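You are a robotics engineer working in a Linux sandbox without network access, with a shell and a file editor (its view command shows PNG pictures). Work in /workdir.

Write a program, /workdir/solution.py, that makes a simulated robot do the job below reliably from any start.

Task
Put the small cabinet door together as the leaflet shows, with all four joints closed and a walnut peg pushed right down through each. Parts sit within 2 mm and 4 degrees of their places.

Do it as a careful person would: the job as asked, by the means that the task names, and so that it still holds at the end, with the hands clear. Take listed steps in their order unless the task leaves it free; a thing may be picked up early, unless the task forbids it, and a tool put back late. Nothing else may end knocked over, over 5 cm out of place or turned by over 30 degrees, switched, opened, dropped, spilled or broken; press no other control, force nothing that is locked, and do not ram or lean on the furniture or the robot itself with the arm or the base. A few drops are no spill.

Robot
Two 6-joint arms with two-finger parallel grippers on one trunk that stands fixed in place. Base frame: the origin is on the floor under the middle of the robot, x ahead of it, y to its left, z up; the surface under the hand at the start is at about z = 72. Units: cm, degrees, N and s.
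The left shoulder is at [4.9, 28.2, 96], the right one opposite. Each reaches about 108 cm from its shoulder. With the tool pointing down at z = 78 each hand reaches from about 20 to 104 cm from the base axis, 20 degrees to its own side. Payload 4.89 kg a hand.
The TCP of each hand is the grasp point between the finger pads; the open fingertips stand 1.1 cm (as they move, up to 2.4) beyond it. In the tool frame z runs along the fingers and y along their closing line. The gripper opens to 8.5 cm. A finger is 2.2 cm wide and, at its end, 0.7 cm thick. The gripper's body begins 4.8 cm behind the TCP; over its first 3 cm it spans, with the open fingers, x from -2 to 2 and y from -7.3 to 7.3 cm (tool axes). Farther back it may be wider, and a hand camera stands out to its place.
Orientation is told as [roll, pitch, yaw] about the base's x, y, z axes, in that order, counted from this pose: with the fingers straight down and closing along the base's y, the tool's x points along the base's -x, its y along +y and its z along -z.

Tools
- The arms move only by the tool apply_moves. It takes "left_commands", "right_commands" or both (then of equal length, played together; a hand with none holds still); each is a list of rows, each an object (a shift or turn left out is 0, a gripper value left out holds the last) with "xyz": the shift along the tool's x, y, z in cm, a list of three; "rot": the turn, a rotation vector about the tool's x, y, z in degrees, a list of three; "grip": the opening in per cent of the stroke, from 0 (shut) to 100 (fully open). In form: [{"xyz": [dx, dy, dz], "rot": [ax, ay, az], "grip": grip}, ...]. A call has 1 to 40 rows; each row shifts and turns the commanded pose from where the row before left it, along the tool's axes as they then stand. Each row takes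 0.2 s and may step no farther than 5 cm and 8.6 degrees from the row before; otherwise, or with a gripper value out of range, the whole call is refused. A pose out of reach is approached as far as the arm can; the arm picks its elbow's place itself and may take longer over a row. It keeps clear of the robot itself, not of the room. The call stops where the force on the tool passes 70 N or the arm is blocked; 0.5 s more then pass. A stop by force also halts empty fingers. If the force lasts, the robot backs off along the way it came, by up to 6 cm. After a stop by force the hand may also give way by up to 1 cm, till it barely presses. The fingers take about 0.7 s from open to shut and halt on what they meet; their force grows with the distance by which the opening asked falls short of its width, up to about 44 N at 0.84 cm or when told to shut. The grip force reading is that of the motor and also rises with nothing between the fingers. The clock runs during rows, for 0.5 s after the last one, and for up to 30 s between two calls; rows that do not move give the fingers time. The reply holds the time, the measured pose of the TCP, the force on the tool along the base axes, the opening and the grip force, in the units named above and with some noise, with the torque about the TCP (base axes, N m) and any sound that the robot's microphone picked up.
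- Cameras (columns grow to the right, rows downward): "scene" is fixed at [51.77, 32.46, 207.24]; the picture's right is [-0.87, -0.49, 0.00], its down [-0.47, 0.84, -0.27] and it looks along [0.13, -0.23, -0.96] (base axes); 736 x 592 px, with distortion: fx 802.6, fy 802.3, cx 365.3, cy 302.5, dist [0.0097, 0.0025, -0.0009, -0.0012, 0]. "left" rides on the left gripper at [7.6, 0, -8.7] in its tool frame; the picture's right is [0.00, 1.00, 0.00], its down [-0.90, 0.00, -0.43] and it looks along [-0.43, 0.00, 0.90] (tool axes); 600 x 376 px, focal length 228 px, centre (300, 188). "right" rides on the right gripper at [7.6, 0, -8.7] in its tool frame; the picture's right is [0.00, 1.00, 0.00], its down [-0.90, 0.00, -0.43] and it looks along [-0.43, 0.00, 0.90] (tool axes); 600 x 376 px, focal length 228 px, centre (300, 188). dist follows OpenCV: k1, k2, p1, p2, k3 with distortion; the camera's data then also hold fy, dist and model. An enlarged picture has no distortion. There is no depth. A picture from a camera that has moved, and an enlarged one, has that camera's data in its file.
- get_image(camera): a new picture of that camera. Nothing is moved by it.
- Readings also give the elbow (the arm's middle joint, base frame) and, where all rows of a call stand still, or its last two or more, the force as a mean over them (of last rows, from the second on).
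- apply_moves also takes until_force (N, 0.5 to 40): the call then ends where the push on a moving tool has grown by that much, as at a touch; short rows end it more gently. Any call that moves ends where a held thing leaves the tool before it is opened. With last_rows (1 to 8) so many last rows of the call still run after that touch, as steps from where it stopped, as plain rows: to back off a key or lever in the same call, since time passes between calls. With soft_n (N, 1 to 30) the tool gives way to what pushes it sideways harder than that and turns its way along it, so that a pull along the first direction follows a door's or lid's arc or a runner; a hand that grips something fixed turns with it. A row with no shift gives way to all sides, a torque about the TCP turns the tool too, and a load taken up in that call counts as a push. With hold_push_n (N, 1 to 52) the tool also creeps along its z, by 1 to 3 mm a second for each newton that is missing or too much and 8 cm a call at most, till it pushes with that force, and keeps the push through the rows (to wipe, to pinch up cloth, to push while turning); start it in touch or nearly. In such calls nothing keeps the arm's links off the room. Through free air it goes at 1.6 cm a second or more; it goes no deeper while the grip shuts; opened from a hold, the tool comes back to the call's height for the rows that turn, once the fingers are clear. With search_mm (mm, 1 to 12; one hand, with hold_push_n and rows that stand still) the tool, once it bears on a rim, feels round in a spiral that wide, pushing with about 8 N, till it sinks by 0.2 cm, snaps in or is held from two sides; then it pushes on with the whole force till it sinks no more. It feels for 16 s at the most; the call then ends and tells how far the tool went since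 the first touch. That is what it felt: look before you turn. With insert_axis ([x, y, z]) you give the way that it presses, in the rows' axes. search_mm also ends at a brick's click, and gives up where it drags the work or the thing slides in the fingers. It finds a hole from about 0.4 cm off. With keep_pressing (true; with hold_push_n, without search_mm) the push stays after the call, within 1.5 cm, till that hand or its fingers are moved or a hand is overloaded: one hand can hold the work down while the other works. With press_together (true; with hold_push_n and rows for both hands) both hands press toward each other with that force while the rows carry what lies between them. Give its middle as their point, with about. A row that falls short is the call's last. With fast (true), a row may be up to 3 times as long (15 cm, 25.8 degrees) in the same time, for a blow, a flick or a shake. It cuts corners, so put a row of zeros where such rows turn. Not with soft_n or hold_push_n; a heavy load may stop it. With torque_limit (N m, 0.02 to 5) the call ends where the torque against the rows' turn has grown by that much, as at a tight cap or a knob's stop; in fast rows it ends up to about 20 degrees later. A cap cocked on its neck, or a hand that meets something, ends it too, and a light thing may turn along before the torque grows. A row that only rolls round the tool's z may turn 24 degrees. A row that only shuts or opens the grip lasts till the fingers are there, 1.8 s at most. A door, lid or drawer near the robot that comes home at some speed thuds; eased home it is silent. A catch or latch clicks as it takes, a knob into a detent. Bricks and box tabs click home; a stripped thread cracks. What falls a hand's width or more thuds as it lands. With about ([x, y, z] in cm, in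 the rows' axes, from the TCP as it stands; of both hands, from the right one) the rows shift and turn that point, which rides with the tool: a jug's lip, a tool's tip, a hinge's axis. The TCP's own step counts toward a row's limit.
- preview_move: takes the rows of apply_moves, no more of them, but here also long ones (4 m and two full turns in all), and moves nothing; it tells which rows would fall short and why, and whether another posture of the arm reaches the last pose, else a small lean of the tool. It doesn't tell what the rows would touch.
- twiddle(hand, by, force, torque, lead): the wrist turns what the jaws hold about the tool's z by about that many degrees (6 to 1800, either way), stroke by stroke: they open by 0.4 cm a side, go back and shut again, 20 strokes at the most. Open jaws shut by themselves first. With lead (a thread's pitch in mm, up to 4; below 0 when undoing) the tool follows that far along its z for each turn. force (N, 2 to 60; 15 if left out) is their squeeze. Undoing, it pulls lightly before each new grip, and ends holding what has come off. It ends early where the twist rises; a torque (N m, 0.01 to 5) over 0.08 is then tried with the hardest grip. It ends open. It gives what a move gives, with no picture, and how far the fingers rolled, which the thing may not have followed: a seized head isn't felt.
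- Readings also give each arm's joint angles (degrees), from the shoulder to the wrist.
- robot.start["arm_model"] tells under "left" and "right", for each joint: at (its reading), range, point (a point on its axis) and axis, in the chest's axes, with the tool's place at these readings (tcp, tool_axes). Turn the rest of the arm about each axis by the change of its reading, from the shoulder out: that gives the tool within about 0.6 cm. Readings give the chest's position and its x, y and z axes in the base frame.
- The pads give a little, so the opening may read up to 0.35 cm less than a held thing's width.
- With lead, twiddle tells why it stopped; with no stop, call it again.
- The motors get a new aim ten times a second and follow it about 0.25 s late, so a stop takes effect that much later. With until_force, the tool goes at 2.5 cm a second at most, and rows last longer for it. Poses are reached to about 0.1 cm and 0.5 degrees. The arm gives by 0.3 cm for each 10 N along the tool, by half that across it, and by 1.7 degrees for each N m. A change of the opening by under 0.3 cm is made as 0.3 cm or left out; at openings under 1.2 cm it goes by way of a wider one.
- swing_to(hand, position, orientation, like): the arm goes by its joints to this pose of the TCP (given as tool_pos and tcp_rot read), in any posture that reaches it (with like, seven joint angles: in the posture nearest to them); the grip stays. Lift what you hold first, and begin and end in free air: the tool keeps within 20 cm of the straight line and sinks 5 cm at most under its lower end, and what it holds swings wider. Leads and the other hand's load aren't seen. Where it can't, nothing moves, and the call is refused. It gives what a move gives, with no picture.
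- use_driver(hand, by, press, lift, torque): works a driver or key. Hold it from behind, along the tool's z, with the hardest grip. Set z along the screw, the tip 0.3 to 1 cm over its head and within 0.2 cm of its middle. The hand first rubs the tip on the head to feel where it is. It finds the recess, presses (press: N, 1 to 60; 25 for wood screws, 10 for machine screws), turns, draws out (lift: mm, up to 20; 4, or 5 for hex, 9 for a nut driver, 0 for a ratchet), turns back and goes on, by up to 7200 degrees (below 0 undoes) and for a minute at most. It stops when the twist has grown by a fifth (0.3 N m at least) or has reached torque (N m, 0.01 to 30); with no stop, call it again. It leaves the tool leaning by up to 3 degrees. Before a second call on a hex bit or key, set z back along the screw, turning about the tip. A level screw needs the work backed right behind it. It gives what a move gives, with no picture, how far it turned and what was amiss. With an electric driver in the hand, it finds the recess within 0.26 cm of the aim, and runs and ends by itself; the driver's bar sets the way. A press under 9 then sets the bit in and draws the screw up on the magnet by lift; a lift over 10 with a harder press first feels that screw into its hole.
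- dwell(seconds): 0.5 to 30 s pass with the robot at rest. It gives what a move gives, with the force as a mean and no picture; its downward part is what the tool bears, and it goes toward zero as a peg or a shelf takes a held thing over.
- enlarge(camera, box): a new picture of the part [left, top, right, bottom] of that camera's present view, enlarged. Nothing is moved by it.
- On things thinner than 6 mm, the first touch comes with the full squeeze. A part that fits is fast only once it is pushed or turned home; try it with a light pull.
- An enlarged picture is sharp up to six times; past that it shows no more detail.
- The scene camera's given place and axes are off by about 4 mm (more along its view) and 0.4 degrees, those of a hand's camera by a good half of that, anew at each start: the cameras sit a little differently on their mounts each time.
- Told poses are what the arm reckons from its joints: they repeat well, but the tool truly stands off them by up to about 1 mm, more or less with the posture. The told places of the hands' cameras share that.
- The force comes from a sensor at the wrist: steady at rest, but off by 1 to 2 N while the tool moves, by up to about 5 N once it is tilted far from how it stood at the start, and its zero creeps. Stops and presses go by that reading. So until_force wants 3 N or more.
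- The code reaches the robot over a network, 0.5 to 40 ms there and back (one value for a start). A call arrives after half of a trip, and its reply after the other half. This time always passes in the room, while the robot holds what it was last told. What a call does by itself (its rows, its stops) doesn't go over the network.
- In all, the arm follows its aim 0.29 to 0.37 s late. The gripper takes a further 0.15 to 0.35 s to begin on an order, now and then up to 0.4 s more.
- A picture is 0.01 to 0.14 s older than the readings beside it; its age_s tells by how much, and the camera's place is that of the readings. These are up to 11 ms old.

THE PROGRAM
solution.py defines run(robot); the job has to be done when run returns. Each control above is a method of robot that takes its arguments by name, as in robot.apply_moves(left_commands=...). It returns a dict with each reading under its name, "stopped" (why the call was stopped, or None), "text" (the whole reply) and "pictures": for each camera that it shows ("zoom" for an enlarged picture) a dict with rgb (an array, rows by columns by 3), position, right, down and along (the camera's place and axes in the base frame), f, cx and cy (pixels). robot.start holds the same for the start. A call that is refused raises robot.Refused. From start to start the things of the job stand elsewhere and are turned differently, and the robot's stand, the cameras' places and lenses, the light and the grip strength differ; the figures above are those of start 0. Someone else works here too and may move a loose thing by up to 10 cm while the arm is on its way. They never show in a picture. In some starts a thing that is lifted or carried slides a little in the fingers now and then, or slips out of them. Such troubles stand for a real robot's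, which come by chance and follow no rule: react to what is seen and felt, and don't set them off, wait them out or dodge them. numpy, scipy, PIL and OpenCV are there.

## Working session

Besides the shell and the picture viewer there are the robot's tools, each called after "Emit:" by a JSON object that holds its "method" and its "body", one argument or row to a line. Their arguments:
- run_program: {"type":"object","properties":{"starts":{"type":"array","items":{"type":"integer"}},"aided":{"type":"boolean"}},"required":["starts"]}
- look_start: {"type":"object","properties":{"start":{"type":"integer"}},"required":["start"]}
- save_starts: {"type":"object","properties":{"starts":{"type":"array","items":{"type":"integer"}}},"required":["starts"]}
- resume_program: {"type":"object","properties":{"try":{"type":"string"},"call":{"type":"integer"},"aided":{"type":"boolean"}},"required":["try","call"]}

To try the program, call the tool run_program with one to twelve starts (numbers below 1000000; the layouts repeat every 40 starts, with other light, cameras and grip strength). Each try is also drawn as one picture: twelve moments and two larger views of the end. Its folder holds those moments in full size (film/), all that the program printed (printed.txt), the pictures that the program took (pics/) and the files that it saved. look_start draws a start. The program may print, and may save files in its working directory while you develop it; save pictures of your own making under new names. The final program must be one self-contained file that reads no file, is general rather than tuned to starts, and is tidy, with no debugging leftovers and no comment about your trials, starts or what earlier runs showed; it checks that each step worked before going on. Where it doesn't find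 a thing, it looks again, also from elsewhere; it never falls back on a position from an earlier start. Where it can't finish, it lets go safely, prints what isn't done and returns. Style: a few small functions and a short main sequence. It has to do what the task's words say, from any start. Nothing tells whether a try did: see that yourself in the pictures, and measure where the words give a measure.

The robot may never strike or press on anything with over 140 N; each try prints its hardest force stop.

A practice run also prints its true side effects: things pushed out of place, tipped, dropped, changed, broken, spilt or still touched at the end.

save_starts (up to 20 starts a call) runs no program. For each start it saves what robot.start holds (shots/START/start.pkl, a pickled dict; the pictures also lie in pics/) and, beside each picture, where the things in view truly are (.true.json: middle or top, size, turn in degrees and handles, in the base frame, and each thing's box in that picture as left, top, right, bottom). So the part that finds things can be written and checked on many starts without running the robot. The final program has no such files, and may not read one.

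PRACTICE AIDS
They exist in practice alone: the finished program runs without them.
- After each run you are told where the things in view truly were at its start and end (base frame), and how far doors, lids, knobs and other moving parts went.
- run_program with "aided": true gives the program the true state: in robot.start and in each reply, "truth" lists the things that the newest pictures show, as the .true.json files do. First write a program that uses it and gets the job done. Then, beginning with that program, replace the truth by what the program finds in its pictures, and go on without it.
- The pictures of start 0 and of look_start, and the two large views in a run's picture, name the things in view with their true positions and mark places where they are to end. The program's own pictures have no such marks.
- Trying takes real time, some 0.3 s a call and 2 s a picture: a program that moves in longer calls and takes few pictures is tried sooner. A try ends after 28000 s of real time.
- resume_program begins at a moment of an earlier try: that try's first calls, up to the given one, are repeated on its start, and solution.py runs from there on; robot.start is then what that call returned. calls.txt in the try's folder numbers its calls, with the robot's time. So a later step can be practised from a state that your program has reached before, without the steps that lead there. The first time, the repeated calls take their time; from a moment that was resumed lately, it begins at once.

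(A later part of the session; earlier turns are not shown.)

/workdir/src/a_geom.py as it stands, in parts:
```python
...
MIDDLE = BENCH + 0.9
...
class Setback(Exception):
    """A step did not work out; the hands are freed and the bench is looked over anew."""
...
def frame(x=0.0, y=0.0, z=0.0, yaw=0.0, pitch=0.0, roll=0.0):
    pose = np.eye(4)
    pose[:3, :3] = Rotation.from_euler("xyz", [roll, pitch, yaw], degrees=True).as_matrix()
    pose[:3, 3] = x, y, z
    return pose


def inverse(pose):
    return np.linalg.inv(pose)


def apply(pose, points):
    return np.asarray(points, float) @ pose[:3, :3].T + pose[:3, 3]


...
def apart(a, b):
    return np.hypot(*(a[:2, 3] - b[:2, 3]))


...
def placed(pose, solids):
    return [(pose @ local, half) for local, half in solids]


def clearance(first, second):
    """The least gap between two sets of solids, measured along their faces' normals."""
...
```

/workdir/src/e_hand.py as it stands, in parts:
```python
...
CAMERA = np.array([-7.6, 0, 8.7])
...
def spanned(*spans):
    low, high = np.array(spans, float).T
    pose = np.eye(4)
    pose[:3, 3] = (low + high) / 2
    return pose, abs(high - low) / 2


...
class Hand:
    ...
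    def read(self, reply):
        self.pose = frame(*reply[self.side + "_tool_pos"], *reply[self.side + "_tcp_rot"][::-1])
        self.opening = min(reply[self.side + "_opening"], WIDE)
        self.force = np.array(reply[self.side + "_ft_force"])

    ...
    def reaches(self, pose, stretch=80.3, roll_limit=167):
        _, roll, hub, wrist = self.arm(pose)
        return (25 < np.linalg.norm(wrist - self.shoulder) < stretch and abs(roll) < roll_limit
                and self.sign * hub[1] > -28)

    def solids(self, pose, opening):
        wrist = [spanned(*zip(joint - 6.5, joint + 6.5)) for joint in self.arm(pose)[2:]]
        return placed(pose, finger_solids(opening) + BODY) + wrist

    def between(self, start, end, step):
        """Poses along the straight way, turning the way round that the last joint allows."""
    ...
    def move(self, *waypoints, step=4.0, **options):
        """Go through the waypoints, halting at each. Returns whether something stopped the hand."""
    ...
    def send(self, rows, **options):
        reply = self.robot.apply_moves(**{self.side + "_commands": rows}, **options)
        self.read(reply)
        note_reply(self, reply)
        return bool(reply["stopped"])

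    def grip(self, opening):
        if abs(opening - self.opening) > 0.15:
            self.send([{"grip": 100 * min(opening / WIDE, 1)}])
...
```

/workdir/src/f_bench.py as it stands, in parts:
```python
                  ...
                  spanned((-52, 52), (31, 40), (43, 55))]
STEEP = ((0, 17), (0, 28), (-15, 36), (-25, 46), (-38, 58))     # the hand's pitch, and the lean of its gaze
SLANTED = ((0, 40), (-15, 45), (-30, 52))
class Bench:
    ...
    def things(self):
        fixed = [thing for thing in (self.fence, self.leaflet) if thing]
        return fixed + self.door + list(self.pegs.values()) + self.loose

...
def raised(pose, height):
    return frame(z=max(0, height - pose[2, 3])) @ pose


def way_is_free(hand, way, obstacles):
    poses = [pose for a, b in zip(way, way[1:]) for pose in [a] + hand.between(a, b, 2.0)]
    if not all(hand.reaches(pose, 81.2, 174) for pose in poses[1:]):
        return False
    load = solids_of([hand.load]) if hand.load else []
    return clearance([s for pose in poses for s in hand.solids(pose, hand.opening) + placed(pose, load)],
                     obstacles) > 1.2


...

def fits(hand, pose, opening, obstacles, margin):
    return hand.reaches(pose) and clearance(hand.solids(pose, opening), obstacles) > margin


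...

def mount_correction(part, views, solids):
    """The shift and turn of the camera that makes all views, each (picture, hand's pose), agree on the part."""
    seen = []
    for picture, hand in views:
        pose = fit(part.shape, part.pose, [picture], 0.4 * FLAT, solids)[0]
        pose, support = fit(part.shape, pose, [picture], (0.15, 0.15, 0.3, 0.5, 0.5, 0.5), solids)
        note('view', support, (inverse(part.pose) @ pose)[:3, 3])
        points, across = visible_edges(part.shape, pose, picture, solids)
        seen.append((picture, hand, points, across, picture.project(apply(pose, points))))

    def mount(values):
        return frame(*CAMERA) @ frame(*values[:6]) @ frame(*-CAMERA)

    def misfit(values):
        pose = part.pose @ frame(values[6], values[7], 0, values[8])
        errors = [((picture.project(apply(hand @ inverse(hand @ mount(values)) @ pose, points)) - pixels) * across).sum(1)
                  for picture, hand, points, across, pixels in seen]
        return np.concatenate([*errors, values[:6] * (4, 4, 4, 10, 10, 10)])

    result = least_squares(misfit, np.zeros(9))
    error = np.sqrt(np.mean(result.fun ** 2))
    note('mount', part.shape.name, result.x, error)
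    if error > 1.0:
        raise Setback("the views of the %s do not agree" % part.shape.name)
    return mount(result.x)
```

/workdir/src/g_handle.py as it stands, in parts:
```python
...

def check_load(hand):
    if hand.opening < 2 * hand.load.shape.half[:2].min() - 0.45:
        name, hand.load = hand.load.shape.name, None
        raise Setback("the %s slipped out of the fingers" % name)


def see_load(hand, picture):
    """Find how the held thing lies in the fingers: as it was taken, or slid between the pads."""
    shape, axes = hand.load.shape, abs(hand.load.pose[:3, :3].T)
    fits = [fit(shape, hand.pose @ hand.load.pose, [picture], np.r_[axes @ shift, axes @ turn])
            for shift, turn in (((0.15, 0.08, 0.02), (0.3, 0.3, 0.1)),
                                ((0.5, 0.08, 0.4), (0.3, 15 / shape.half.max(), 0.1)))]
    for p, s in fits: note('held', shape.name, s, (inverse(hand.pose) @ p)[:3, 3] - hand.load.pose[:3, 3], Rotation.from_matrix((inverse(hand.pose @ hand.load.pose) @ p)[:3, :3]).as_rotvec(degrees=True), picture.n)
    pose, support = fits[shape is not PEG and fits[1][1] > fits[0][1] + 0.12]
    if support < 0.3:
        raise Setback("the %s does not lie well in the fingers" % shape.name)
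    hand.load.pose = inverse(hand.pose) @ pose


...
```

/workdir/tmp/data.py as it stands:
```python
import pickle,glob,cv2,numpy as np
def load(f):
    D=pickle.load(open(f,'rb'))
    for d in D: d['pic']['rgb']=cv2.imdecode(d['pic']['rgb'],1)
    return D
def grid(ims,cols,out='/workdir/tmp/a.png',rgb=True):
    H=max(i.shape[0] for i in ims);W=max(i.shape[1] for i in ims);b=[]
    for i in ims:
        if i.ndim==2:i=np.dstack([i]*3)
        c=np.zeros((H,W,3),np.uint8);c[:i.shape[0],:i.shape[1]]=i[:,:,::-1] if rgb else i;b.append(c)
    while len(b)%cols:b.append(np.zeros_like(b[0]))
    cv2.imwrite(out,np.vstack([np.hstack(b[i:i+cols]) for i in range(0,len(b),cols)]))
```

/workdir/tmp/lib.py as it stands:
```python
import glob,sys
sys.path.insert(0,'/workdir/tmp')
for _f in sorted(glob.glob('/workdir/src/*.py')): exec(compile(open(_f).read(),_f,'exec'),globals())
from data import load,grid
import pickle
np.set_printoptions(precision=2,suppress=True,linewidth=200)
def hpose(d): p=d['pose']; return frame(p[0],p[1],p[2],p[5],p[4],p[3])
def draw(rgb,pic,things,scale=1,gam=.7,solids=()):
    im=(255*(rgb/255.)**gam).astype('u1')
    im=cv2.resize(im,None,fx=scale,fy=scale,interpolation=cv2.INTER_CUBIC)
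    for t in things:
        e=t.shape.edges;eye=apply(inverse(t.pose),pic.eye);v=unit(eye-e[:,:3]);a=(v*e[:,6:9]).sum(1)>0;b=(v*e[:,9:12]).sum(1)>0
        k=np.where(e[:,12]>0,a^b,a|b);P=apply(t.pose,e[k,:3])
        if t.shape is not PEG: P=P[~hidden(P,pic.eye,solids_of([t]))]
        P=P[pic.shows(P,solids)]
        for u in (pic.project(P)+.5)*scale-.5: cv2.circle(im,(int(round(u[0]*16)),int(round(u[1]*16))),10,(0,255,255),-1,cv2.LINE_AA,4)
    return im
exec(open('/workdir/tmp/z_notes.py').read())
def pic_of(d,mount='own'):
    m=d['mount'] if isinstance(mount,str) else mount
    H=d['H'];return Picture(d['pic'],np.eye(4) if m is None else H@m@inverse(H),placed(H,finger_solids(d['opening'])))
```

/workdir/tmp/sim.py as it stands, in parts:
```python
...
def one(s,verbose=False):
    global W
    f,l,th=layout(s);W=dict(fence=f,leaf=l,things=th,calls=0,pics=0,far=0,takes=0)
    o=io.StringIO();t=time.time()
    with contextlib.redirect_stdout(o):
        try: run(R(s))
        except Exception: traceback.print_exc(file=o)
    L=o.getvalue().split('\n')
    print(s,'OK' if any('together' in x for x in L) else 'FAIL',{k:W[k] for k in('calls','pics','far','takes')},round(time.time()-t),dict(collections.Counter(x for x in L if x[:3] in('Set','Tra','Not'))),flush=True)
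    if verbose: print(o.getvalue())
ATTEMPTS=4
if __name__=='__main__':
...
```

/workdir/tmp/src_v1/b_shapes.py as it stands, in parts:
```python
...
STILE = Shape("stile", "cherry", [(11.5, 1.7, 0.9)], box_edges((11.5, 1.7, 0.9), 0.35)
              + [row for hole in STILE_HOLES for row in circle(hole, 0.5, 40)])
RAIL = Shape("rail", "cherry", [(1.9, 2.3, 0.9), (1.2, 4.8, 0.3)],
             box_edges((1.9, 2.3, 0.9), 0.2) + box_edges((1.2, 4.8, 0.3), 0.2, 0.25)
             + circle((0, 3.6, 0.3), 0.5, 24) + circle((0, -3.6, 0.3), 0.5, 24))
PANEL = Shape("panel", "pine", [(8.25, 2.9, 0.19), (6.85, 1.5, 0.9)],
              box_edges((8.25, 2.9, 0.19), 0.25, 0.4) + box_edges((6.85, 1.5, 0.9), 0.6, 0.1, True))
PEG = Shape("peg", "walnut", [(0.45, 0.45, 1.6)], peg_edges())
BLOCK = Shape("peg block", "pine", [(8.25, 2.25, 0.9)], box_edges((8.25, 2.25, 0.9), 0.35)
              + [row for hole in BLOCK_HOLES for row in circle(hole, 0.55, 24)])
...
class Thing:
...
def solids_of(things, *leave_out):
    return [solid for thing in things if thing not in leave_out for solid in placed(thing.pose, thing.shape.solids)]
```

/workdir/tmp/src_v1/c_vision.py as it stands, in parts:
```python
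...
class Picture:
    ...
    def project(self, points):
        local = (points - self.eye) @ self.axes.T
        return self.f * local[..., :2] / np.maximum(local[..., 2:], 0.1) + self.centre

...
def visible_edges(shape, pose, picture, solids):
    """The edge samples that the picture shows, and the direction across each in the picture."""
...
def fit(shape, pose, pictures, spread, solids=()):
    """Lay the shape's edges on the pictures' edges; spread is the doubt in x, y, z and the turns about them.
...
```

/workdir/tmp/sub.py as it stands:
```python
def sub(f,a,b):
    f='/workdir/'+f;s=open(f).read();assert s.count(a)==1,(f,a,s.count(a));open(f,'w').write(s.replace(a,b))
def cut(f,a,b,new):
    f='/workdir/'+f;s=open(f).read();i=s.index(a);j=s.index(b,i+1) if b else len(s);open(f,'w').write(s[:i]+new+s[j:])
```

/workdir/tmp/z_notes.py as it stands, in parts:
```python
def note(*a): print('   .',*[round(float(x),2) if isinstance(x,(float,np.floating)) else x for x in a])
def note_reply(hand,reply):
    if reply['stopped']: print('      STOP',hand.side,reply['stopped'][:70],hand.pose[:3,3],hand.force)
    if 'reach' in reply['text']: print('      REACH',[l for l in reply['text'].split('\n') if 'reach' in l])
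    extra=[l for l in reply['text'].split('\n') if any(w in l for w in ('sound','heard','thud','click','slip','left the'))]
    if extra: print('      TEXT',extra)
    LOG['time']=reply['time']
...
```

View /workdir/tmp/a.png

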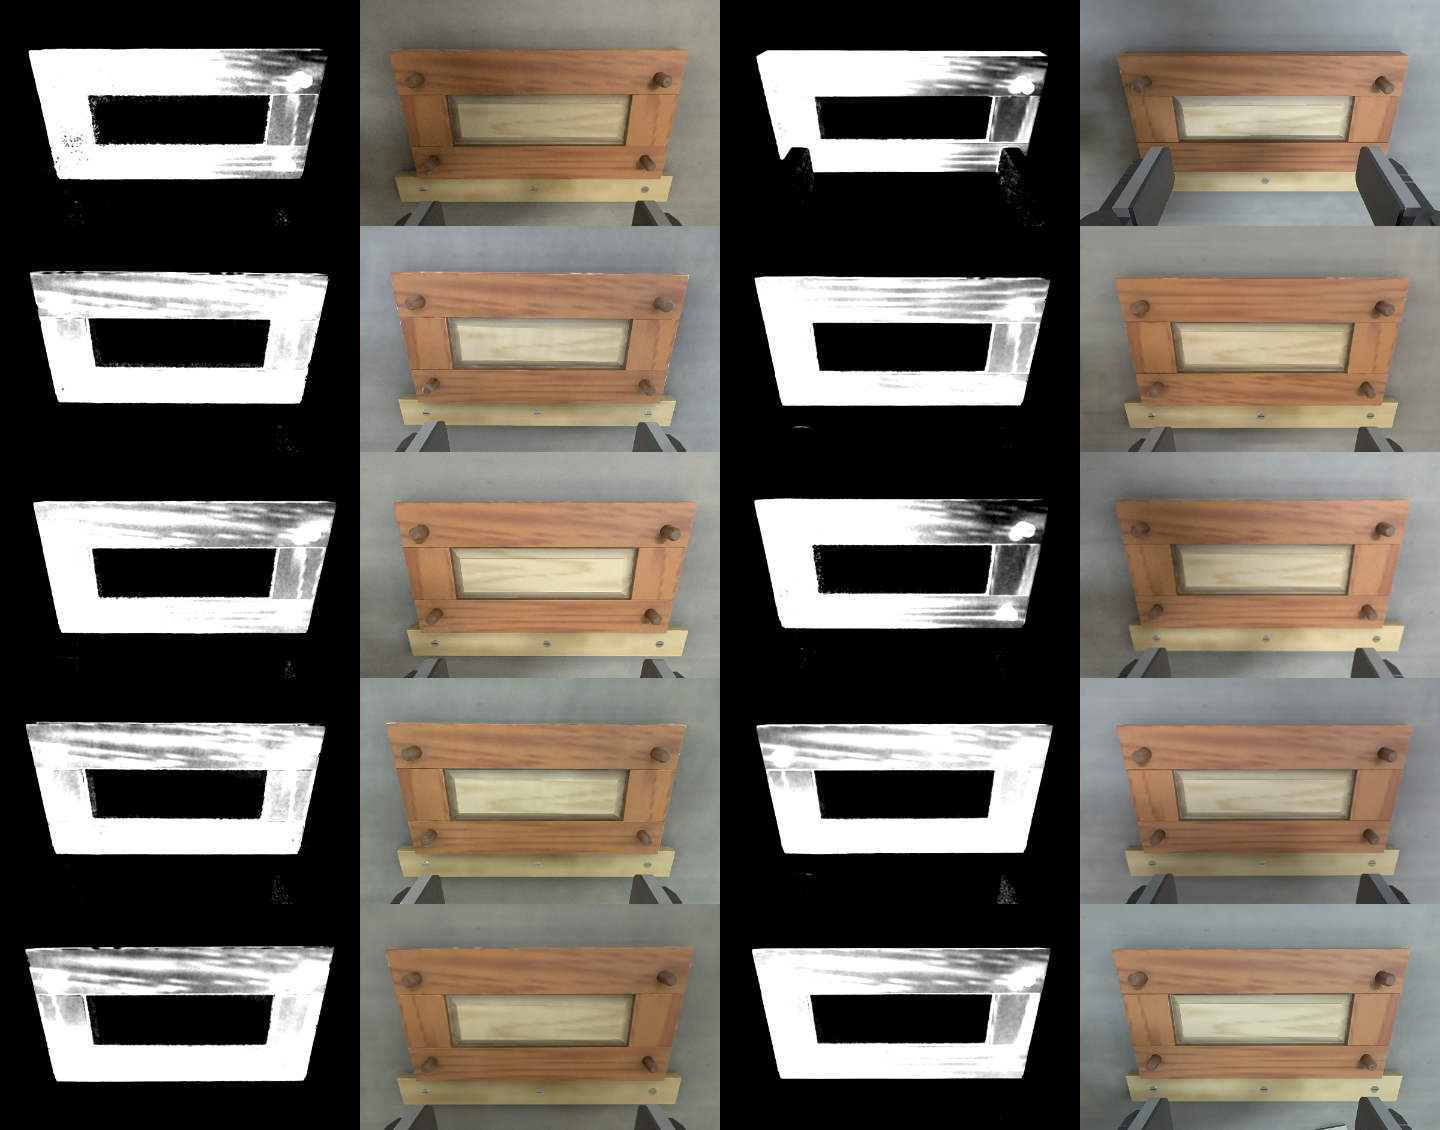

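```bash
cd /workdir; python3 - <<'E'
import glob,re
import numpy as np
for f in sorted(glob.glob('runs/016_*/log.txt')+glob.glob('runs/019_*/log.txt')):
    L=[l for l in open(f) if '. held' in l]
    for a,b in zip(L[::2],L[1::2]):
        va=[float(x) for x in re.findall(r'-?\d+\.?\d*',a)];vb=[float(x) for x in re.findall(r'-?\d+\.?\d*',b)]
        if vb[0]-va[0]>.07 or va[0]<.45 or abs(va[1])>.17: print(f[5:-8],a.strip()[2:],'|',b.strip()[7:])
E
grep -h -B6 ' mount' runs/019_start{2,11,14,15}/log.txt | grep -E 'view|mount'
```

```text
016_start0 held rail 0.69 [-0.01  0.11 -0.  ] [-0.01 -0.01  0.01] 29 | rail 0.76 [ 0.05  0.09 -0.08] [-0.49 -0.02  0.01] 29
016_start22 held rail 0.78 [ 0.18 -0.07 -0.  ] [ 0.09 -0.01  0.02] 35 | rail 0.83 [ 0.26 -0.06 -0.08] [ 0.77 -0.02  0.01] 35
016_start26 held stile 0.83 [-0.21  0.02  0.01] [-0.01 -0.15 -0.09] 27 | stile 0.8 [-0.22  0.02  0.02] [-0.01 -0.41 -0.1 ] 27
016_start9 held rail 0.66 [ 0.13  0.09 -0.02] [-0.04 -0.03  0.01] 56 | rail 0.74 [ 0.19  0.1  -0.1 ] [-0.51 -0.03 -0.  ] 56
016_start9 held peg 0.57 [0.   0.07 0.  ] [0.01 0.02 0.  ] 83 | peg 0.67 [ 0.12  0.11 -0.18] [ 0.01  1.23 -0.  ] 83
019_start10 held rail 0.67 [-0.02 -0.11 -0.  ] [-0.03 -0.02 -0.02] 46 | rail 0.79 [ 0.07 -0.11 -0.14] [-1.15 -0.   -0.01] 46
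019_start11 held panel 0.71 [0.02 0.01 0.01] [ 0.03 -0.03  0.01] 90 | panel 0.87 [0.03 0.   0.18] [ 0.   -0.16 -0.06] 90
019_start11 held peg 0.58 [0.04 0.01 0.  ] [ 0.05  0.09 -0.  ] 104 | peg 0.7 [ 0.04  0.   -0.01] [ 0.07  0.64 -0.01] 104
019_start12 held stile 0.68 [ 0.05  0.   -0.01] [ 0.   -0.01  0.  ] 29 | stile 0.76 [ 0.01  0.   -0.3 ] [ 0.01 -0.4  -0.01] 29
019_start12 held rail 0.31 [-0.22 -0.02 -0.  ] [-0.01 -0.01  0.01] 41 | rail 0.81 [ 0.03 -0.09 -0.67] [ 0.   -0.04  0.  ] 41
019_start12 held panel 0.52 [-0.01 -0.03 -0.17] [ 0.05 -0.01 -0.06] 45 | panel 0.82 [-0.15  0.   -0.21] [ 0.   -2.07  0.22] 45
019_start14 held stile 0.75 [-0.13 -0.03  0.01] [ 0.01 -0.08  0.03] 29 | stile 0.96 [-0.11 -0.03  0.16] [ 0.01 -0.05  0.04] 29
019_start14 held rail 0.74 [0.03 0.1  0.01] [ 0.16 -0.01  0.  ] 50 | rail 0.82 [0.01 0.09 0.05] [ 0.56 -0.01 -0.  ] 50
019_start15 held stile 0.7 [-0.13  0.14  0.  ] [-0.02 -0.04  0.02] 49 | stile 0.8 [-0.14  0.15 -0.1 ] [-0.02  1.24  0.06] 49
019_start16 held peg 0.54 [0.03 0.08 0.  ] [-0.06  0.03  0.  ] 27 | peg 0.65 [ 0.21  0.12 -0.23] [-0.03  2.48  0.  ] 27
019_start16 held rail 0.73 [ 0.08 -0.07 -0.  ] [-0.01  0.03 -0.02] 37 | rail 0.83 [ 0.16 -0.06 -0.09] [ 0.58  0.03 -0.01] 37
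019_start2 held peg 0.59 [0.03 0.05 0.  ] [-0.03 -0.    0.  ] 59 | peg 0.75 [ 0.15  0.06 -0.16] [-0.01 -0.1  -0.  ] 59
019_start3 held rail 0.58 [ 0.01 -0.12 -0.  ] [ 0.03 -0.   -0.03] 27 | rail 0.74 [ 0.12 -0.13 -0.15] [-0.77 -0.02 -0.02] 27
019_start3 held stile 0.69 [ 0.11 -0.05  0.  ] [0.01 0.11 0.03] 87 | stile 0.79 [ 0.1  -0.05 -0.07] [0.01 1.2  0.02] 87
019_start4 held panel 0.73 [-0.11  0.07 -0.01] [ 0.    0.06 -0.01] 43 | panel 0.8 [-0.12  0.08 -0.1 ] [-0.02 -0.03 -0.05] 43
019_start4 held peg 0.56 [0.08 0.09 0.  ] [-0.04  0.03  0.  ] 68 | peg 0.64 [0.07 0.1  0.  ] [-0.    0.67 -0.  ] 68
019_start4 held peg 0.46 [0.15 0.01 0.  ] [0.04 0.02 0.  ] 70 | peg 0.57 [ 0.39 -0.02 -0.63] [0.01 4.66 0.  ] 70
019_start6 held stile 0.67 [-0.02 -0.05  0.  ] [-0.   -0.04 -0.04] 41 | stile 0.75 [-0.01 -0.06  0.12] [-0.    0.04 -0.07] 41
019_start6 held peg 0.51 [ 0.03 -0.04 -0.  ] [-0.06  0.   -0.  ] 63 | peg 0.6 [ 0.15 -0.03 -0.2 ] [-0.07  0.98  0.  ] 63
019_start7 held peg 0.72 [ 0.05  0.05 -0.  ] [0.08 0.02 0.  ] 57 | peg 0.89 [ 0.15  0.06 -0.16] [-0.    1.12  0.01] 57
019_start8 held rail 0.6 [ 0.05  0.09 -0.01] [ 0.06 -0.02 -0.01] 39 | rail 0.79 [ 0.09  0.09 -0.2 ] [ 1.63 -0.03 -0.01] 39
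019_start8 held panel 0.74 [-0.06  0.06  0.01] [-0.02  0.03 -0.01] 43 | panel 0.82 [-0.06  0.05  0.09] [-0.03  0.12 -0.07] 43
   . view 0.81 [ 0.08 -0.38  0.52]
   . view 0.76 [ 0.09 -0.4   0.47]
   . view 0.7 [ 0.1  -0.42  0.5 ]
   . view 0.9 [-0.32  0.07  0.49]
   . view 0.82 [0.03 0.03 0.35]
   . view 0.98 [-0.25  0.06  0.53]
   . mount stile [ 0.29  0.08 -0.5   0.01  0.12  0.12 -0.06 -0.17  0.78] 0.83
   . view 0.93 [ 0.09  0.01 -0.23]
   . view 0.97 [ 0.13 -0.04 -0.3 ]
   . view 0.76 [ 0.14 -0.01 -0.3 ]
   . view 0.9 [ 0.16  0.14 -0.34]
   . view 0.88 [ 0.17  0.1  -0.24]
   . view 0.92 [ 0.2   0.09 -0.23]
   . mount stile [ 0.13 -0.04  0.32  0.25  0.2  -0.08  0.15  0.05  0.17] 0.23
   . view 0.98 [0.2  0.18 0.54]
   . view 0.85 [0.02 0.32 0.22]
   . view 0.9 [0.19 0.13 0.57]
   . view 0.88 [-0.09  0.21  0.28]
   . view 0.79 [0.14 0.33 0.49]
   . view 0.96 [0.15 0.3  0.52]
   . mount stile [ 0.09  0.12 -0.41 -0.39  0.1  -0.19  0.1   0.24 -0.8 ] 1.16
   . view 1.0 [0.24 0.04 0.53]
   . view 0.85 [0.08 0.2  0.24]
   . view 0.7 [-0.23  0.07  0.14]
   . view 0.84 [0.03 0.14 0.38]
   . view 0.8 [0.21 0.21 0.51]
   . view 0.96 [0.18 0.2  0.53]
   . mount stile [-0.07 -0.26 -0.46 -0.11 -0.21  0.37  0.1   0.12 -0.43] 1.43
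   . view 0.98 [0.24 0.02 0.54]
   . view 0.87 [0.09 0.15 0.24]
   . view 0.91 [0.21 0.   0.55]
   . view 0.97 [0.21 0.18 0.56]
   . view 0.81 [0.21 0.17 0.49]
   . view 0.97 [0.17 0.16 0.52]
   . mount stile [ 0.03 -0.01 -0.46 -0.22 -0.02 -0.01  0.17  0.1  -0.42] 0.89
   . view 0.88 [-0.6   0.39  0.16]
   . view 0.9 [-0.54  0.34  0.14]
   . view 0.89 [-0.59  0.37  0.16]
   . view 0.96 [-0.14 -0.05  0.12]
   . view 0.95 [-0.17 -0.11  0.18]
   . view 1.0 [-0.09 -0.18  0.16]
   . mount stile [-0.14 -0.18 -0.13  0.21  0.23 -0.15 -0.35  0.12  0.14] 0.35
   . view 0.83 [-0.26 -0.24  0.41]
   . view 0.8 [-0.27 -0.29  0.44]
   . view 0.76 [-0.16 -0.16  0.2 ]
   . view 0.94 [ 0.11 -0.11  0.46]
   . view 0.95 [ 0.11 -0.1   0.43]
   . view 0.98 [ 0.07 -0.13  0.47]
   . mount stile [ 0.07 -0.21 -0.37  0.13  0.04  0.09 -0.06 -0.18 -0.12] 0.8
   . view 0.98 [ 0.15 -0.17 -0.19]
   . view 0.77 [ 0.17 -0.09 -0.24]
   . view 0.75 [ 0.19 -0.02 -0.21]
   . view 0.94 [-0.16 -0.06 -0.25]
   . view 0.99 [-0.18 -0.09 -0.23]
   . view 0.98 [-0.19  0.06 -0.19]
   . mount stile [-0.13  0.16  0.17  0.29 -0.4  -0.04 -0.01 -0.06  0.31] 0.32
   . view 0.68 [-0.16 -0.21  0.11]
   . view 0.93 [ 0.74 -0.23 -0.05]
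   . view 0.94 [ 0.73 -0.18 -0.12]
   . view 0.9 [ 0.19 -0.34 -0.01]
   . view 0.79 [ 0.24 -0.37 -0.14]
   . view 0.93 [ 0.14 -0.42 -0.07]
   . mount stile [ 0.21  0.54  0.09 -0.08  0.5  -0.73  0.31 -0.29 -0.07] 2.68
   . view 0.94 [ 0.59 -0.02 -0.02]
   . view 0.93 [ 0.56 -0.04 -0.04]
   . view 0.92 [ 0.52 -0.02 -0.13]
   . view 0.92 [-0.02 -0.18 -0.01]
   . view 0.85 [ 0.05 -0.22 -0.11]
   . view 0.94 [-0.05 -0.27 -0.04]
   . mount stile [ 0.05  0.16  0.06  0.11  0.05  0.27  0.28 -0.13  0.75] 0.28
   . view 0.93 [ 0.02 -0.02  0.22]
   . view 0.9 [0.04 0.03 0.18]
   . view 0.83 [ 0.   -0.03  0.18]
   . view 0.9 [-0.18  0.17  0.17]
   . view 0.9 [-0.18  0.19  0.19]
   . view 0.93 [-0.2   0.2   0.18]
   . mount stile [ 0.11  0.05 -0.2  -0.13 -0.07  0.03 -0.09  0.09 -0.02] 0.27
```

```bash
cd /workdir; cp -r src tmp/src_v2; cat > tmp/e.py <<'E'
from sub import *
cut('src/f_bench.py','def mount_correction',None,'''def mount_correction(part, views, solids):
    """The shift and turn of the camera that makes all views, each (picture, hand's pose), agree on the part."""
    def mount(values):
        return frame(*CAMERA) @ frame(*values[:6]) @ frame(*-CAMERA)

    def apparent(values, hand):
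        return hand @ inverse(hand @ mount(values)) @ part.pose @ frame(values[6], values[7], 0, values[8])

    def misfit(values, seen):
        errors = [((picture.project(apply(apparent(values, hand), points)) - pixels) * across).sum(1)
                  for picture, hand, points, across, pixels in seen]
        return np.concatenate([*errors, values[:6] * (4, 4, 4, 10, 10, 10)])

    values = np.zeros(9)
    for doubt in (0.5, 0.3, 0.15, 0.06):
        seen = []
        for picture, hand in views:
            pose = fit(part.shape, apparent(values, hand), [picture], doubt * np.array([1, 1, 0.7, 0, 0, 3]), solids)[0]
            pose = fit(part.shape, pose, [picture], (0.05, 0.05, 0.1, 0.3, 0.3, 0.3), solids)[0]
            points, across = visible_edges(part.shape, pose, picture, solids)
            seen.append((picture, hand, points, across, picture.project(apply(pose, points))))
        values = least_squares(misfit, values, loss="soft_l1", args=[seen]).x
        note('mount', part.shape.name, values, np.sqrt(np.mean(misfit(values, seen) ** 2)))
    if np.sqrt(np.mean(misfit(values, seen) ** 2)) > 0.8:
        raise Setback("the views of the %s do not agree" % part.shape.name)
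    return mount(values)


''')
E
python3 tmp/e.py
cat > tmp/t21.py <<'E'
from lib import *
import glob,io,time
def groups(D):
    out=[];i=0
    while i<len(D):
        g=D[i:i+6]
        if len(g)==6 and all(d['mount'] is None and d['side']==g[0]['side'] and abs(d['H'][2,2]-1)<1e-3 for d in g) and abs(g[0]['H'][2,3]-98.9)<.5 and abs(g[1]['H'][2,3]-82.9)<.5:
            out.append(g);i+=6
        else: i+=1
    return out
SH={'door stile':STILE,'door rail':RAIL,'raised panel':PANEL,'walnut peg':PEG,'peg block':BLOCK}
for r in sys.argv[1:]:
    D=load(r+'/data.pkl')
    for g in groups(D):
        c=(g[0]['H'][:2,3]+g[5]['H'][:2,3])/2
        T={}
        for d in g:
            for o in d['truth']:
                if o['name'] in SH: T[tuple(o['centre'])]=Thing(SH[o['name']],frame(*o['centre'],o['yaw']))
        part=min(T.values(),key=lambda t:np.hypot(*(t.pose[:2,3]-c)))
        others=solids_of(T.values(),part)
        views=[(pic_of(d),d['H']) for d in g]
        true=part.pose
        for seed in range(2):
            rn=np.random.default_rng(seed)
            part.pose=true@frame(*rn.normal(size=2)*.3,0,rn.normal()*.5)
            o=io.StringIO();t=time.time()
            with contextlib.redirect_stdout(o):
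                try: mount_correction(part,views,others)
                except Setback as e: print('FAIL')
            L=o.getvalue().strip().split('\n')
            print(r[5:],g[0]['side'],[l.split()[-1] for l in L],L[3][11:70],round(time.time()-t,1))
E
OMP_NUM_THREADS=1 python3 tmp/t21.py runs/016_* runs/019_*
```

```text
016_start0 left ['0.28', '0.29', '0.28', '0.27'] stile [-0.06  0.12 -0.15 -0.18  0.08  0.04  0.08  0.14 -0.8 2.0
016_start0 left ['0.28', '0.29', '0.28', '0.27'] stile [-0.06  0.12 -0.15 -0.18  0.08  0.04  0.01 -0.15 -0.6 2.0
016_start0 right ['0.25', '0.25', '0.24', '0.22'] stile [-0.15 -0.09 -0.12  0.18 -0.09  0.02 -0.08  0.05 -0.6 2.1
016_start0 right ['0.26', '0.25', '0.24', '0.22'] stile [-0.15 -0.09 -0.12  0.18 -0.09  0.02 -0.14 -0.23 -0.5 1.9
016_start22 left ['0.26', '0.25', '0.24', '0.23'] stile [-0.23 -0.22  0.44  0.26 -0.1   0.15  0.09 -0.12 -0.2 2.3
016_start22 left ['0.26', '0.25', '0.24', '0.23'] stile [-0.23 -0.22  0.44  0.26 -0.1   0.15  0.02 -0.4  -0.0 2.1
016_start22 right ['0.28', '0.27', '0.26', '0.25'] stile [-0.01 -0.14  0.33  0.1   0.19 -0.01 -0.02  0.07 -0.3 2.3
016_start22 right ['0.28', '0.27', '0.26', '0.25'] stile [-0.01 -0.14  0.33  0.1   0.19 -0.01 -0.09 -0.21 -0.1 2.1
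016_start26 left ['0.39', '0.39', '0.39', '0.39'] stile [-0.02 -0.04  0.07  0.24 -0.07 -0.05  0.08  0.19 -0.4 2.1
016_start26 left ['0.39', '0.39', '0.39', '0.39'] stile [-0.02 -0.04  0.07  0.24 -0.07 -0.05  0.02 -0.09 -0.2 2.1
016_start26 right ['0.31', '0.3', '0.3', '0.28'] stile [-0.21 -0.15  0.15 -0.16 -0.02  0.13  0.02  0.   -0.2 2.0
016_start26 right ['0.32', '0.31', '0.29', '0.28'] stile [-0.21 -0.15  0.15 -0.17 -0.02  0.13 -0.05 -0.28 -0.1 1.9
016_start9 left ['0.24', '0.22', '0.22', '0.2'] stile [ 0.16 -0.09 -0.41  0.02  0.42  0.03 -0.03 -0.   -0.4 1.9
016_start9 left ['0.24', '0.23', '0.22', '0.2'] stile [ 0.16 -0.09 -0.41  0.02  0.42  0.03 -0.1  -0.29 -0.2 2.0
016_start9 right ['0.32', '0.31', '0.3', '0.31'] stile [-0.36 -0.18  0.3   0.01 -0.12 -0.06 -0.07  0.05 -0.6 2.0
016_start9 right ['0.31', '0.31', '0.31', '0.31'] stile [-0.36 -0.18  0.3   0.01 -0.12 -0.06 -0.14 -0.23 -0.4 1.9
019_start10 left ['0.32', '0.32', '0.31', '0.3'] stile [-0.2   0.04  0.17  0.07  0.18 -0.08  0.03 -0.02 -0.4 2.1
019_start10 left ['0.32', '0.32', '0.31', '0.3'] stile [-0.2   0.04  0.17  0.07  0.18 -0.08 -0.03 -0.3  -0.3 2.1
019_start10 right ['0.61', '0.59', '0.59', '0.58'] stile [ 0.1  -0.01  0.19  0.01 -0.17  0.05 -0.06 -0.05 -0.6 1.9
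019_start10 right ['0.64', '0.6', '0.59', '0.58'] stile [ 0.1  -0.01  0.19  0.01 -0.17  0.05 -0.13 -0.34 -0.5 1.9
019_start11 left ['0.19', '0.2', '0.19', '0.19'] stile [ 0.13 -0.01 -0.53 -0.11  0.11  0.02 -0.16 -0.07 -0.5 1.9
019_start11 left ['0.19', '0.2', '0.19', '0.19'] stile [ 0.13 -0.01 -0.53 -0.11  0.11  0.02 -0.22 -0.36 -0.4 1.9
019_start11 left ['0.22', '0.22', '0.22', '0.22'] stile [ 0.09 -0.01 -0.55 -0.09  0.   -0.   -0.16 -0.08 -0.5 1.9
019_start11 left ['0.22', '0.22', '0.22', '0.22'] stile [ 0.09 -0.01 -0.55 -0.09  0.   -0.   -0.23 -0.37 -0.4 1.8
019_start11 left ['0.18', '0.18', '0.18', '0.17'] stile [ 0.1  -0.05 -0.56  0.02  0.03  0.07 -0.17 -0.07 -0.4 1.9
019_start11 left ['0.18', '0.18', '0.18', '0.17'] stile [ 0.1  -0.05 -0.56  0.02  0.03  0.07 -0.24 -0.36 -0.3 1.9
019_start11 right ['0.37', '0.36', '0.36', '0.34'] stile [-0.14 -0.17 -0.14  0.21  0.24 -0.15  0.1  -0.08 -0.3 1.8
019_start11 right ['0.38', '0.35', '0.37', '0.34'] stile [-0.14 -0.17 -0.14  0.21  0.24 -0.15  0.03 -0.36 -0.2 1.8
019_start12 left ['0.32', '0.31', '0.31', '0.31'] stile [-0.07  0.1   0.29 -0.13  0.04 -0.24 -0.06  0.12 -0.3 1.8
019_start12 left ['0.33', '0.32', '0.31', '0.31'] stile [-0.07  0.1   0.29 -0.13  0.04 -0.24 -0.13 -0.16 -0.2 1.8
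019_start12 right ['0.32', '0.31', '0.33', '0.29'] stile [ 0.04  0.05  0.01 -0.11 -0.1   0.15 -0.19 -0.08 -0.8 1.8
019_start12 right ['0.34', '0.3', '0.3', '0.3'] stile [ 0.04  0.05  0.01 -0.11 -0.1   0.13 -0.25 -0.37 -0.6 1.8
019_start14 left ['0.2', '0.21', '0.2', '0.19'] stile [ 0.13 -0.17 -0.46 -0.    0.11 -0.01 -0.04  0.11 -0.6 1.7
019_start14 left ['0.21', '0.21', '0.2', '0.19'] stile [ 0.13 -0.17 -0.46 -0.    0.11 -0.01 -0.1  -0.17 -0.4 1.7
019_start14 right ['0.31', '0.28', '0.28', '0.27'] stile [-0.14  0.15  0.17  0.28 -0.42 -0.04 -0.18  0.05 -0.0 1.7
019_start14 right ['0.31', '0.28', '0.28', '0.27'] stile [-0.14  0.15  0.17  0.28 -0.42 -0.04 -0.25 -0.23  0.1 1.8
019_start15 left ['0.25', '0.24', '0.24', '0.23'] stile [ 0.05  0.14  0.08  0.15  0.03  0.3   0.02 -0.09 -0.2 1.8
019_start15 left ['0.25', '0.24', '0.24', '0.23'] stile [ 0.05  0.14  0.08  0.15  0.03  0.3  -0.05 -0.37 -0.1 1.8
019_start15 left ['0.27', '0.27', '0.26', '0.25'] stile [ 0.05  0.16  0.07  0.11  0.05  0.28  0.02 -0.09 -0.3 1.8
019_start15 left ['0.27', '0.27', '0.26', '0.25'] stile [ 0.05  0.16  0.07  0.11  0.05  0.28 -0.05 -0.38 -0.1 1.8
019_start15 right ['0.27', '0.26', '0.26', '0.24'] stile [ 0.11  0.05 -0.2  -0.13 -0.07  0.04 -0.1   0.04  0.0 1.8
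019_start15 right ['0.27', '0.26', '0.26', '0.24'] stile [ 0.11  0.05 -0.2  -0.13 -0.07  0.04 -0.16 -0.25  0.2 1.8
019_start16 left ['0.39', '0.33', '0.33', '0.29'] stile [-0.19 -0.3   0.24 -0.04 -0.32  0.2   0.03 -0.02 -0.1 1.8
019_start16 left ['0.36', '0.35', '0.33', '0.29'] stile [-0.19 -0.3   0.24 -0.05 -0.32  0.2  -0.04 -0.3   0.0 1.8
019_start16 right ['0.23', '0.23', '0.22', '0.2'] stile [-0.17  0.01  0.23  0.2   0.04  0.04 -0.14  0.03 -0.4 1.8
019_start16 right ['0.23', '0.23', '0.22', '0.2'] stile [-0.17  0.01  0.23  0.2   0.04  0.04 -0.21 -0.25 -0.3 1.7
019_start2 left ['0.27', '0.27', '0.27', '0.25'] stile [ 0.3   0.29 -0.52 -0.08  0.13 -0.18 -0.01  0.01  0.0 1.8
019_start2 left ['0.26', '0.27', '0.27', '0.25'] stile [ 0.3   0.29 -0.52 -0.08  0.13 -0.18 -0.07 -0.27  0.2 1.8
019_start2 right ['0.24', '0.27', '0.26', '0.22'] stile [ 0.13 -0.06  0.32  0.26  0.2  -0.05 -0.04  0.13 -0.8 1.8
019_start2 right ['0.26', '0.26', '0.26', '0.22'] stile [ 0.13 -0.06  0.32  0.26  0.2  -0.05 -0.11 -0.16 -0.6 1.7
019_start3 left ['0.38', '0.33', '0.28', '0.26'] rail [ 0.08  0.06  0.13  0.04 -0.1   0.13 -0.04  0.09 -0.5  1.7
019_start3 left ['0.36', '0.31', '0.28', '0.26'] rail [ 0.07  0.06  0.13  0.04 -0.11  0.12 -0.1  -0.19 -0.35 1.7
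019_start3 right ['0.2', '0.2', '0.19', '0.18'] stile [ 0.09 -0.06  0.24 -0.18 -0.13 -0.02 -0.15  0.16 -0.2 1.8
019_start3 right ['0.21', '0.2', '0.19', '0.18'] stile [ 0.09 -0.06  0.24 -0.18 -0.13 -0.02 -0.22 -0.12 -0.0 1.8
019_start4 left ['0.26', '0.26', '0.25', '0.24'] stile [-0.16  0.09  0.11 -0.4  -0.06 -0.05 -0.01 -0.11 -0.3 1.9
019_start4 left ['0.26', '0.26', '0.25', '0.24'] stile [-0.16  0.09  0.11 -0.4  -0.06 -0.05 -0.08 -0.4  -0.2 2.0
019_start4 right ['0.21', '0.21', '0.2', '0.18'] stile [-0.01 -0.02  0.31 -0.14  0.26 -0.01 -0.09  0.05 -0.4 1.8
019_start4 right ['0.23', '0.22', '0.22', '0.2'] stile [-0.02 -0.04  0.31 -0.12  0.25  0.03 -0.15 -0.24 -0.3 1.8
019_start6 left ['0.31', '0.31', '0.3', '0.29'] stile [ 0.1  -0.08  0.09  0.35 -0.18  0.02 -0.08  0.11  0.1 1.7
019_start6 left ['0.31', '0.31', '0.3', '0.29'] stile [ 0.1  -0.08  0.09  0.35 -0.18  0.02 -0.14 -0.17  0.3 1.7
019_start6 right ['0.27', '0.28', '0.26', '0.25'] stile [ 0.05 -0.01  0.19 -0.12  0.19  0.1  -0.11  0.16  0.1 1.7
019_start6 right ['0.28', '0.26', '0.26', '0.25'] stile [ 0.05 -0.01  0.19 -0.12  0.19  0.09 -0.18 -0.13  0.2 1.7
019_start7 left ['0.33', '0.32', '0.31', '0.3'] stile [-0.05  0.14  0.02  0.01  0.21 -0.04  0.03  0.07  0.0 1.7
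019_start7 left ['0.33', '0.33', '0.31', '0.3'] stile [-0.05  0.13  0.02  0.02  0.21 -0.04 -0.03 -0.22  0.2 1.7
019_start7 right ['0.25', '0.25', '0.24', '0.23'] stile [-0.06  0.17  0.32 -0.16  0.05 -0.03 -0.06 -0.04 -0.3 1.7
019_start7 right ['0.24', '0.25', '0.24', '0.23'] stile [-0.06  0.17  0.32 -0.16  0.05 -0.03 -0.13 -0.32 -0.1 1.7
019_start8 left ['0.28', '0.28', '0.28', '0.27'] stile [-0.03  0.21  0.24 -0.09 -0.06  0.01 -0.13  0.08  0.1 1.6
019_start8 left ['0.28', '0.28', '0.28', '0.27'] stile [-0.03  0.21  0.24 -0.09 -0.06  0.01 -0.2  -0.21  0.3 1.6
019_start8 right ['0.34', '0.27', '0.24', '0.23'] stile [-0.28  0.02  0.43  0.06  0.1   0.01 -0.06  0.09  0.0 1.6
019_start8 right ['0.36', '0.26', '0.25', '0.23'] stile [-0.28  0.01  0.43  0.06  0.1   0.02 -0.13 -0.19  0.2 1.6
```

```bash
cd /workdir; cat > tmp/t22.py <<'E'
from lib import *
import glob,re
for r in sys.argv[1:]:
    D=load(r+'/data.pkl');T=D[-1]['truth']
    g=lambda n:[o for o in T if n in o['name']]
    st=sorted(g('stile'),key=lambda o:-o['centre'][0]);rl=g('rail');pn=g('panel')
    L=open(r+'/log.txt').read().split('\n')
    k=[i for i,l in enumerate(L) if 'pushed panel' in l]
    first=[[l for l in L[i:] if 'DOOR' in l][0].split('[')[-1] for i in k]
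    if len(st)<2 or len(rl)<2 or not pn: print(r,first);continue
    c=np.mean([o['centre'] for o in st+rl],0)
    print(r[5:],L[k[0]].split()[3],'panel true (side,short)',-(pn[0]['centre']-c)[1::-1],'after push',first)
E
python3 tmp/t22.py runs/016_* runs/019_*
```

```text
016_start0 left panel true (side,short) [-0.05  0.02] after push ['-0.03  0.12 -0.4 ]']
016_start22 left panel true (side,short) [0.1  0.02] after push [' 0.04 -0.04  0.66]']
016_start26 left panel true (side,short) [0.  0.1] after push ['-0.04  0.09 -0.33]']
016_start9 right panel true (side,short) [0.1  0.07] after push ['0.04 0.18 0.02]']
019_start10 right panel true (side,short) [ 4.55 -3.83] after push [' 0.1   0.21 -0.31]', ' 0.1   0.21 -0.28]', ' 0.1   0.19 -0.36]', ' 0.09  0.21 -0.23]', '-0.03 -0.03  0.51]']
019_start11 right panel true (side,short) [ 0.2 -0.1] after push [' 0.04 -0.07 -0.08]']
019_start12 left panel true (side,short) [-0.1  -0.05] after push ['-0.07  0.03 -0.2 ]']
019_start14 left panel true (side,short) [-0.    0.05] after push ['0.07 0.15 0.17]']
019_start15 left panel true (side,short) [-0.  -0.1] after push [' 0.01 -0.1  -0.37]']
019_start16 left panel true (side,short) [ 0.1 -0. ] after push ['-0.01  0.01 -0.06]']
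019_start2 left panel true (side,short) [-0.1 -0.1] after push ['-0.07  0.03 -0.39]']
019_start3 right panel true (side,short) [ 0.03 -0.  ] after push ['-0.    0.02  0.07]']
019_start4 left panel true (side,short) [ 0.  -0.1] after push [' 0.04 -0.07 -0.02]']
019_start6 right panel true (side,short) [-0.  -0.1] after push ['-0.   -0.07  0.35]']
019_start7 left panel true (side,short) [-0. -0.] after push ['-0.06  0.03  0.19]']
019_start8 left panel true (side,short) [ 0.02 -0.  ] after push [' 0.01  0.01 -0.28]']
```

```bash
cd /workdir; cat > tmp/e.py <<'E'
from sub import *
# calibration
sub('src/f_bench.py','for doubt in (0.5, 0.3, 0.15, 0.06):','for doubt in (0.5, 0.25, 0.1):')
sub('src/f_bench.py',"""        note('mount', part.shape.name, values, np.sqrt(np.mean(misfit(values, seen) ** 2)))
""","""    note('mount', part.shape.name, values, np.sqrt(np.mean(misfit(values, seen) ** 2)))
""")
sub('src/f_bench.py',"> 0.8:\n        raise Setback(\"the views","> 0.9:\n        raise Setback(\"the views")
# slips
sub('src/e_hand.py','''        note_reply(self, reply)
''','''        note_reply(self, reply)
        if self.load and ("left the tool" in str(reply["stopped"]) or self.opening < 2 * self.load.shape.half[:2].min() - 0.45):
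            name, self.load = self.load.shape.name, None
            raise Setback("the %s slipped out of the fingers" % name)
''')
cut('src/g_handle.py','def check_load','def see_load','')
s=open('/workdir/src/g_handle.py').read()
for f in ('g_handle','h_door','i_pegs'):
    f='/workdir/src/%s.py'%f
    open(f,'w').write(''.join(l for l in open(f).read().splitlines(True) if 'check_load' not in l) if False else open(f).read()) if False else None
    s=open(f).read()
    open(f,'w').write(''.join(l for l in s.splitlines(True) if 'check_load' not in l))
# routes
cut('src/f_bench.py','def way_is_free','def fits','''def poses_along(hand, way):
    return [way[0]] + [pose for a, b in zip(way, way[1:]) for pose in hand.between(a, b, 2.0)]


def way_is_free(hand, way, obstacles):
    poses = poses_along(hand, way)
    if not all(hand.reaches(pose, 81.2, 174) for pose in poses[1:]):
        return False
    load = solids_of([hand.load]) if hand.load else []
    return clearance([s for pose in poses for s in hand.solids(pose, hand.opening) + placed(pose, load)],
                     obstacles) > 1.2


def way_cost(bench, hand, way):
    """A little for its length, and more for each stretch on which the load is not over the bare bench."""
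    cost = 0.15 * sum(apart(a, b) for a, b in zip(way, way[1:]))
    if hand.load:
        below = solids_of(bench.things()) + placed(bench.fence.pose, [BEYOND_EDGE])
        for pose in poses_along(hand, way):
            pose = pose @ hand.load.pose
            cost += 2 * (clearance(placed(frame(z=MIDDLE - pose[2, 3]) @ pose, hand.load.shape.solids), below) < 1)
    return cost


def travel(bench, hand, goal):
    """Go to the goal by a low and free way, and feel the way down to it. Returns whether it met something."""
    for other in bench.hands:
        if other is not hand and bench.leaflet and goal is not hand.rest and apart(other.pose, other.rest) > 1:
            travel(bench, other, other.rest)
    sidesteps = SIDESTEPS if hand.load and apart(hand.pose, goal) > 3 else SIDESTEPS[:2]
    choices, obstacles = [], bench.obstacles()
    for out, back in itertools.product(sidesteps, repeat=2):
        way = [hand.pose] + [frame(*s) @ pose for s, pose in ((out, hand.pose), (back, goal)) if any(s)] + [goal]
        cost = way_cost(bench, hand, way)
        choices += [(cost + 0.6 * height, height, way) for height in (76, 78, 80, 82, 85, 89, 95)]
    for _, height, way in sorted(choices, key=lambda choice: choice[0]):
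        way = [raised(pose, height) for pose in way]
        if way_is_free(hand, way, obstacles):
            if hand.load: note('way', hand.load.shape.name, height, len(way), way_cost(bench, hand, way) - 0.15 * sum(apart(a, b) for a, b in zip(way, way[1:])), way_cost(bench, hand, [way[0], way[-1]]) - 0.15 * apart(way[0], way[-1]), sum(apart(a, b) for a, b in zip(way, way[1:])))
            if hand.move(*way):
                raise Setback("the hand was stopped on its way")
            return way[-1][2, 3] > goal[2, 3] and hand.move(goal, step=0.3, until_force=5)
    raise Setback("there is no free way for the hand")


''')
sub('src/f_bench.py','''STEEP = (''','''BEYOND_EDGE = spanned((-90, 90), (-90, -34), (-1, 3))
SIDESTEPS = [(0, 0)] + [(-length * np.cos(angle), length * np.sin(angle))
                        for length in (16, 7) for angle in np.radians(range(0, 360, 45))]
STEEP = (''')
E
python3 tmp/e.py; sed -i 's/^    if verbose: print(o.getvalue())/    WAYS.extend((x.split()[2],*map(float,x.split()[3:])) for x in L if x.startswith("   . way"))\n    if verbose: print(o.getvalue())/; s/^ATTEMPTS=4/ATTEMPTS=4;WAYS=[]/' tmp/sim.py; cat >> tmp/sim.py <<'E'
    for n in ('stile','rail','panel','peg'):
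        w=np.array([x[1:] for x in WAYS if x[0]==n])
        if len(w): print(n,len(w),'height,points,exposed,straight exposed,length',w.mean(0),w.max(0))
E
OMP_NUM_THREADS=1 python3 tmp/sim.py 0 8 1
```

```text
0 OK {'calls': 245, 'pics': 60, 'far': 0, 'takes': 15} 11 {}
1 OK {'calls': 238, 'pics': 59, 'far': 0, 'takes': 15} 11 {}
2 OK {'calls': 227, 'pics': 57, 'far': 0, 'takes': 14} 11 {}
3 OK {'calls': 237, 'pics': 59, 'far': 0, 'takes': 15} 11 {}
4 OK {'calls': 217, 'pics': 55, 'far': 0, 'takes': 13} 9 {}
5 OK {'calls': 248, 'pics': 61, 'far': 0, 'takes': 16} 12 {}
6 OK {'calls': 248, 'pics': 61, 'far': 0, 'takes': 16} 11 {}
7 OK {'calls': 218, 'pics': 55, 'far': 0, 'takes': 13} 9 {}
stile 18 height,points,exposed,straight exposed,length [77.44  3.06  5.89 17.   26.2 ] [80.    4.   18.   42.   45.81]
rail 22 height,points,exposed,straight exposed,length [76.45  2.55  1.82  6.   22.4 ] [78.    4.   20.   34.   52.94]
panel 10 height,points,exposed,straight exposed,length [76.2   3.3   1.4  14.8  38.47] [78.    4.   14.   28.   70.91]
peg 35 height,points,exposed,straight exposed,length [78.51  3.49  6.91 16.46 39.44] [82.    4.   18.   44.   91.89]
```

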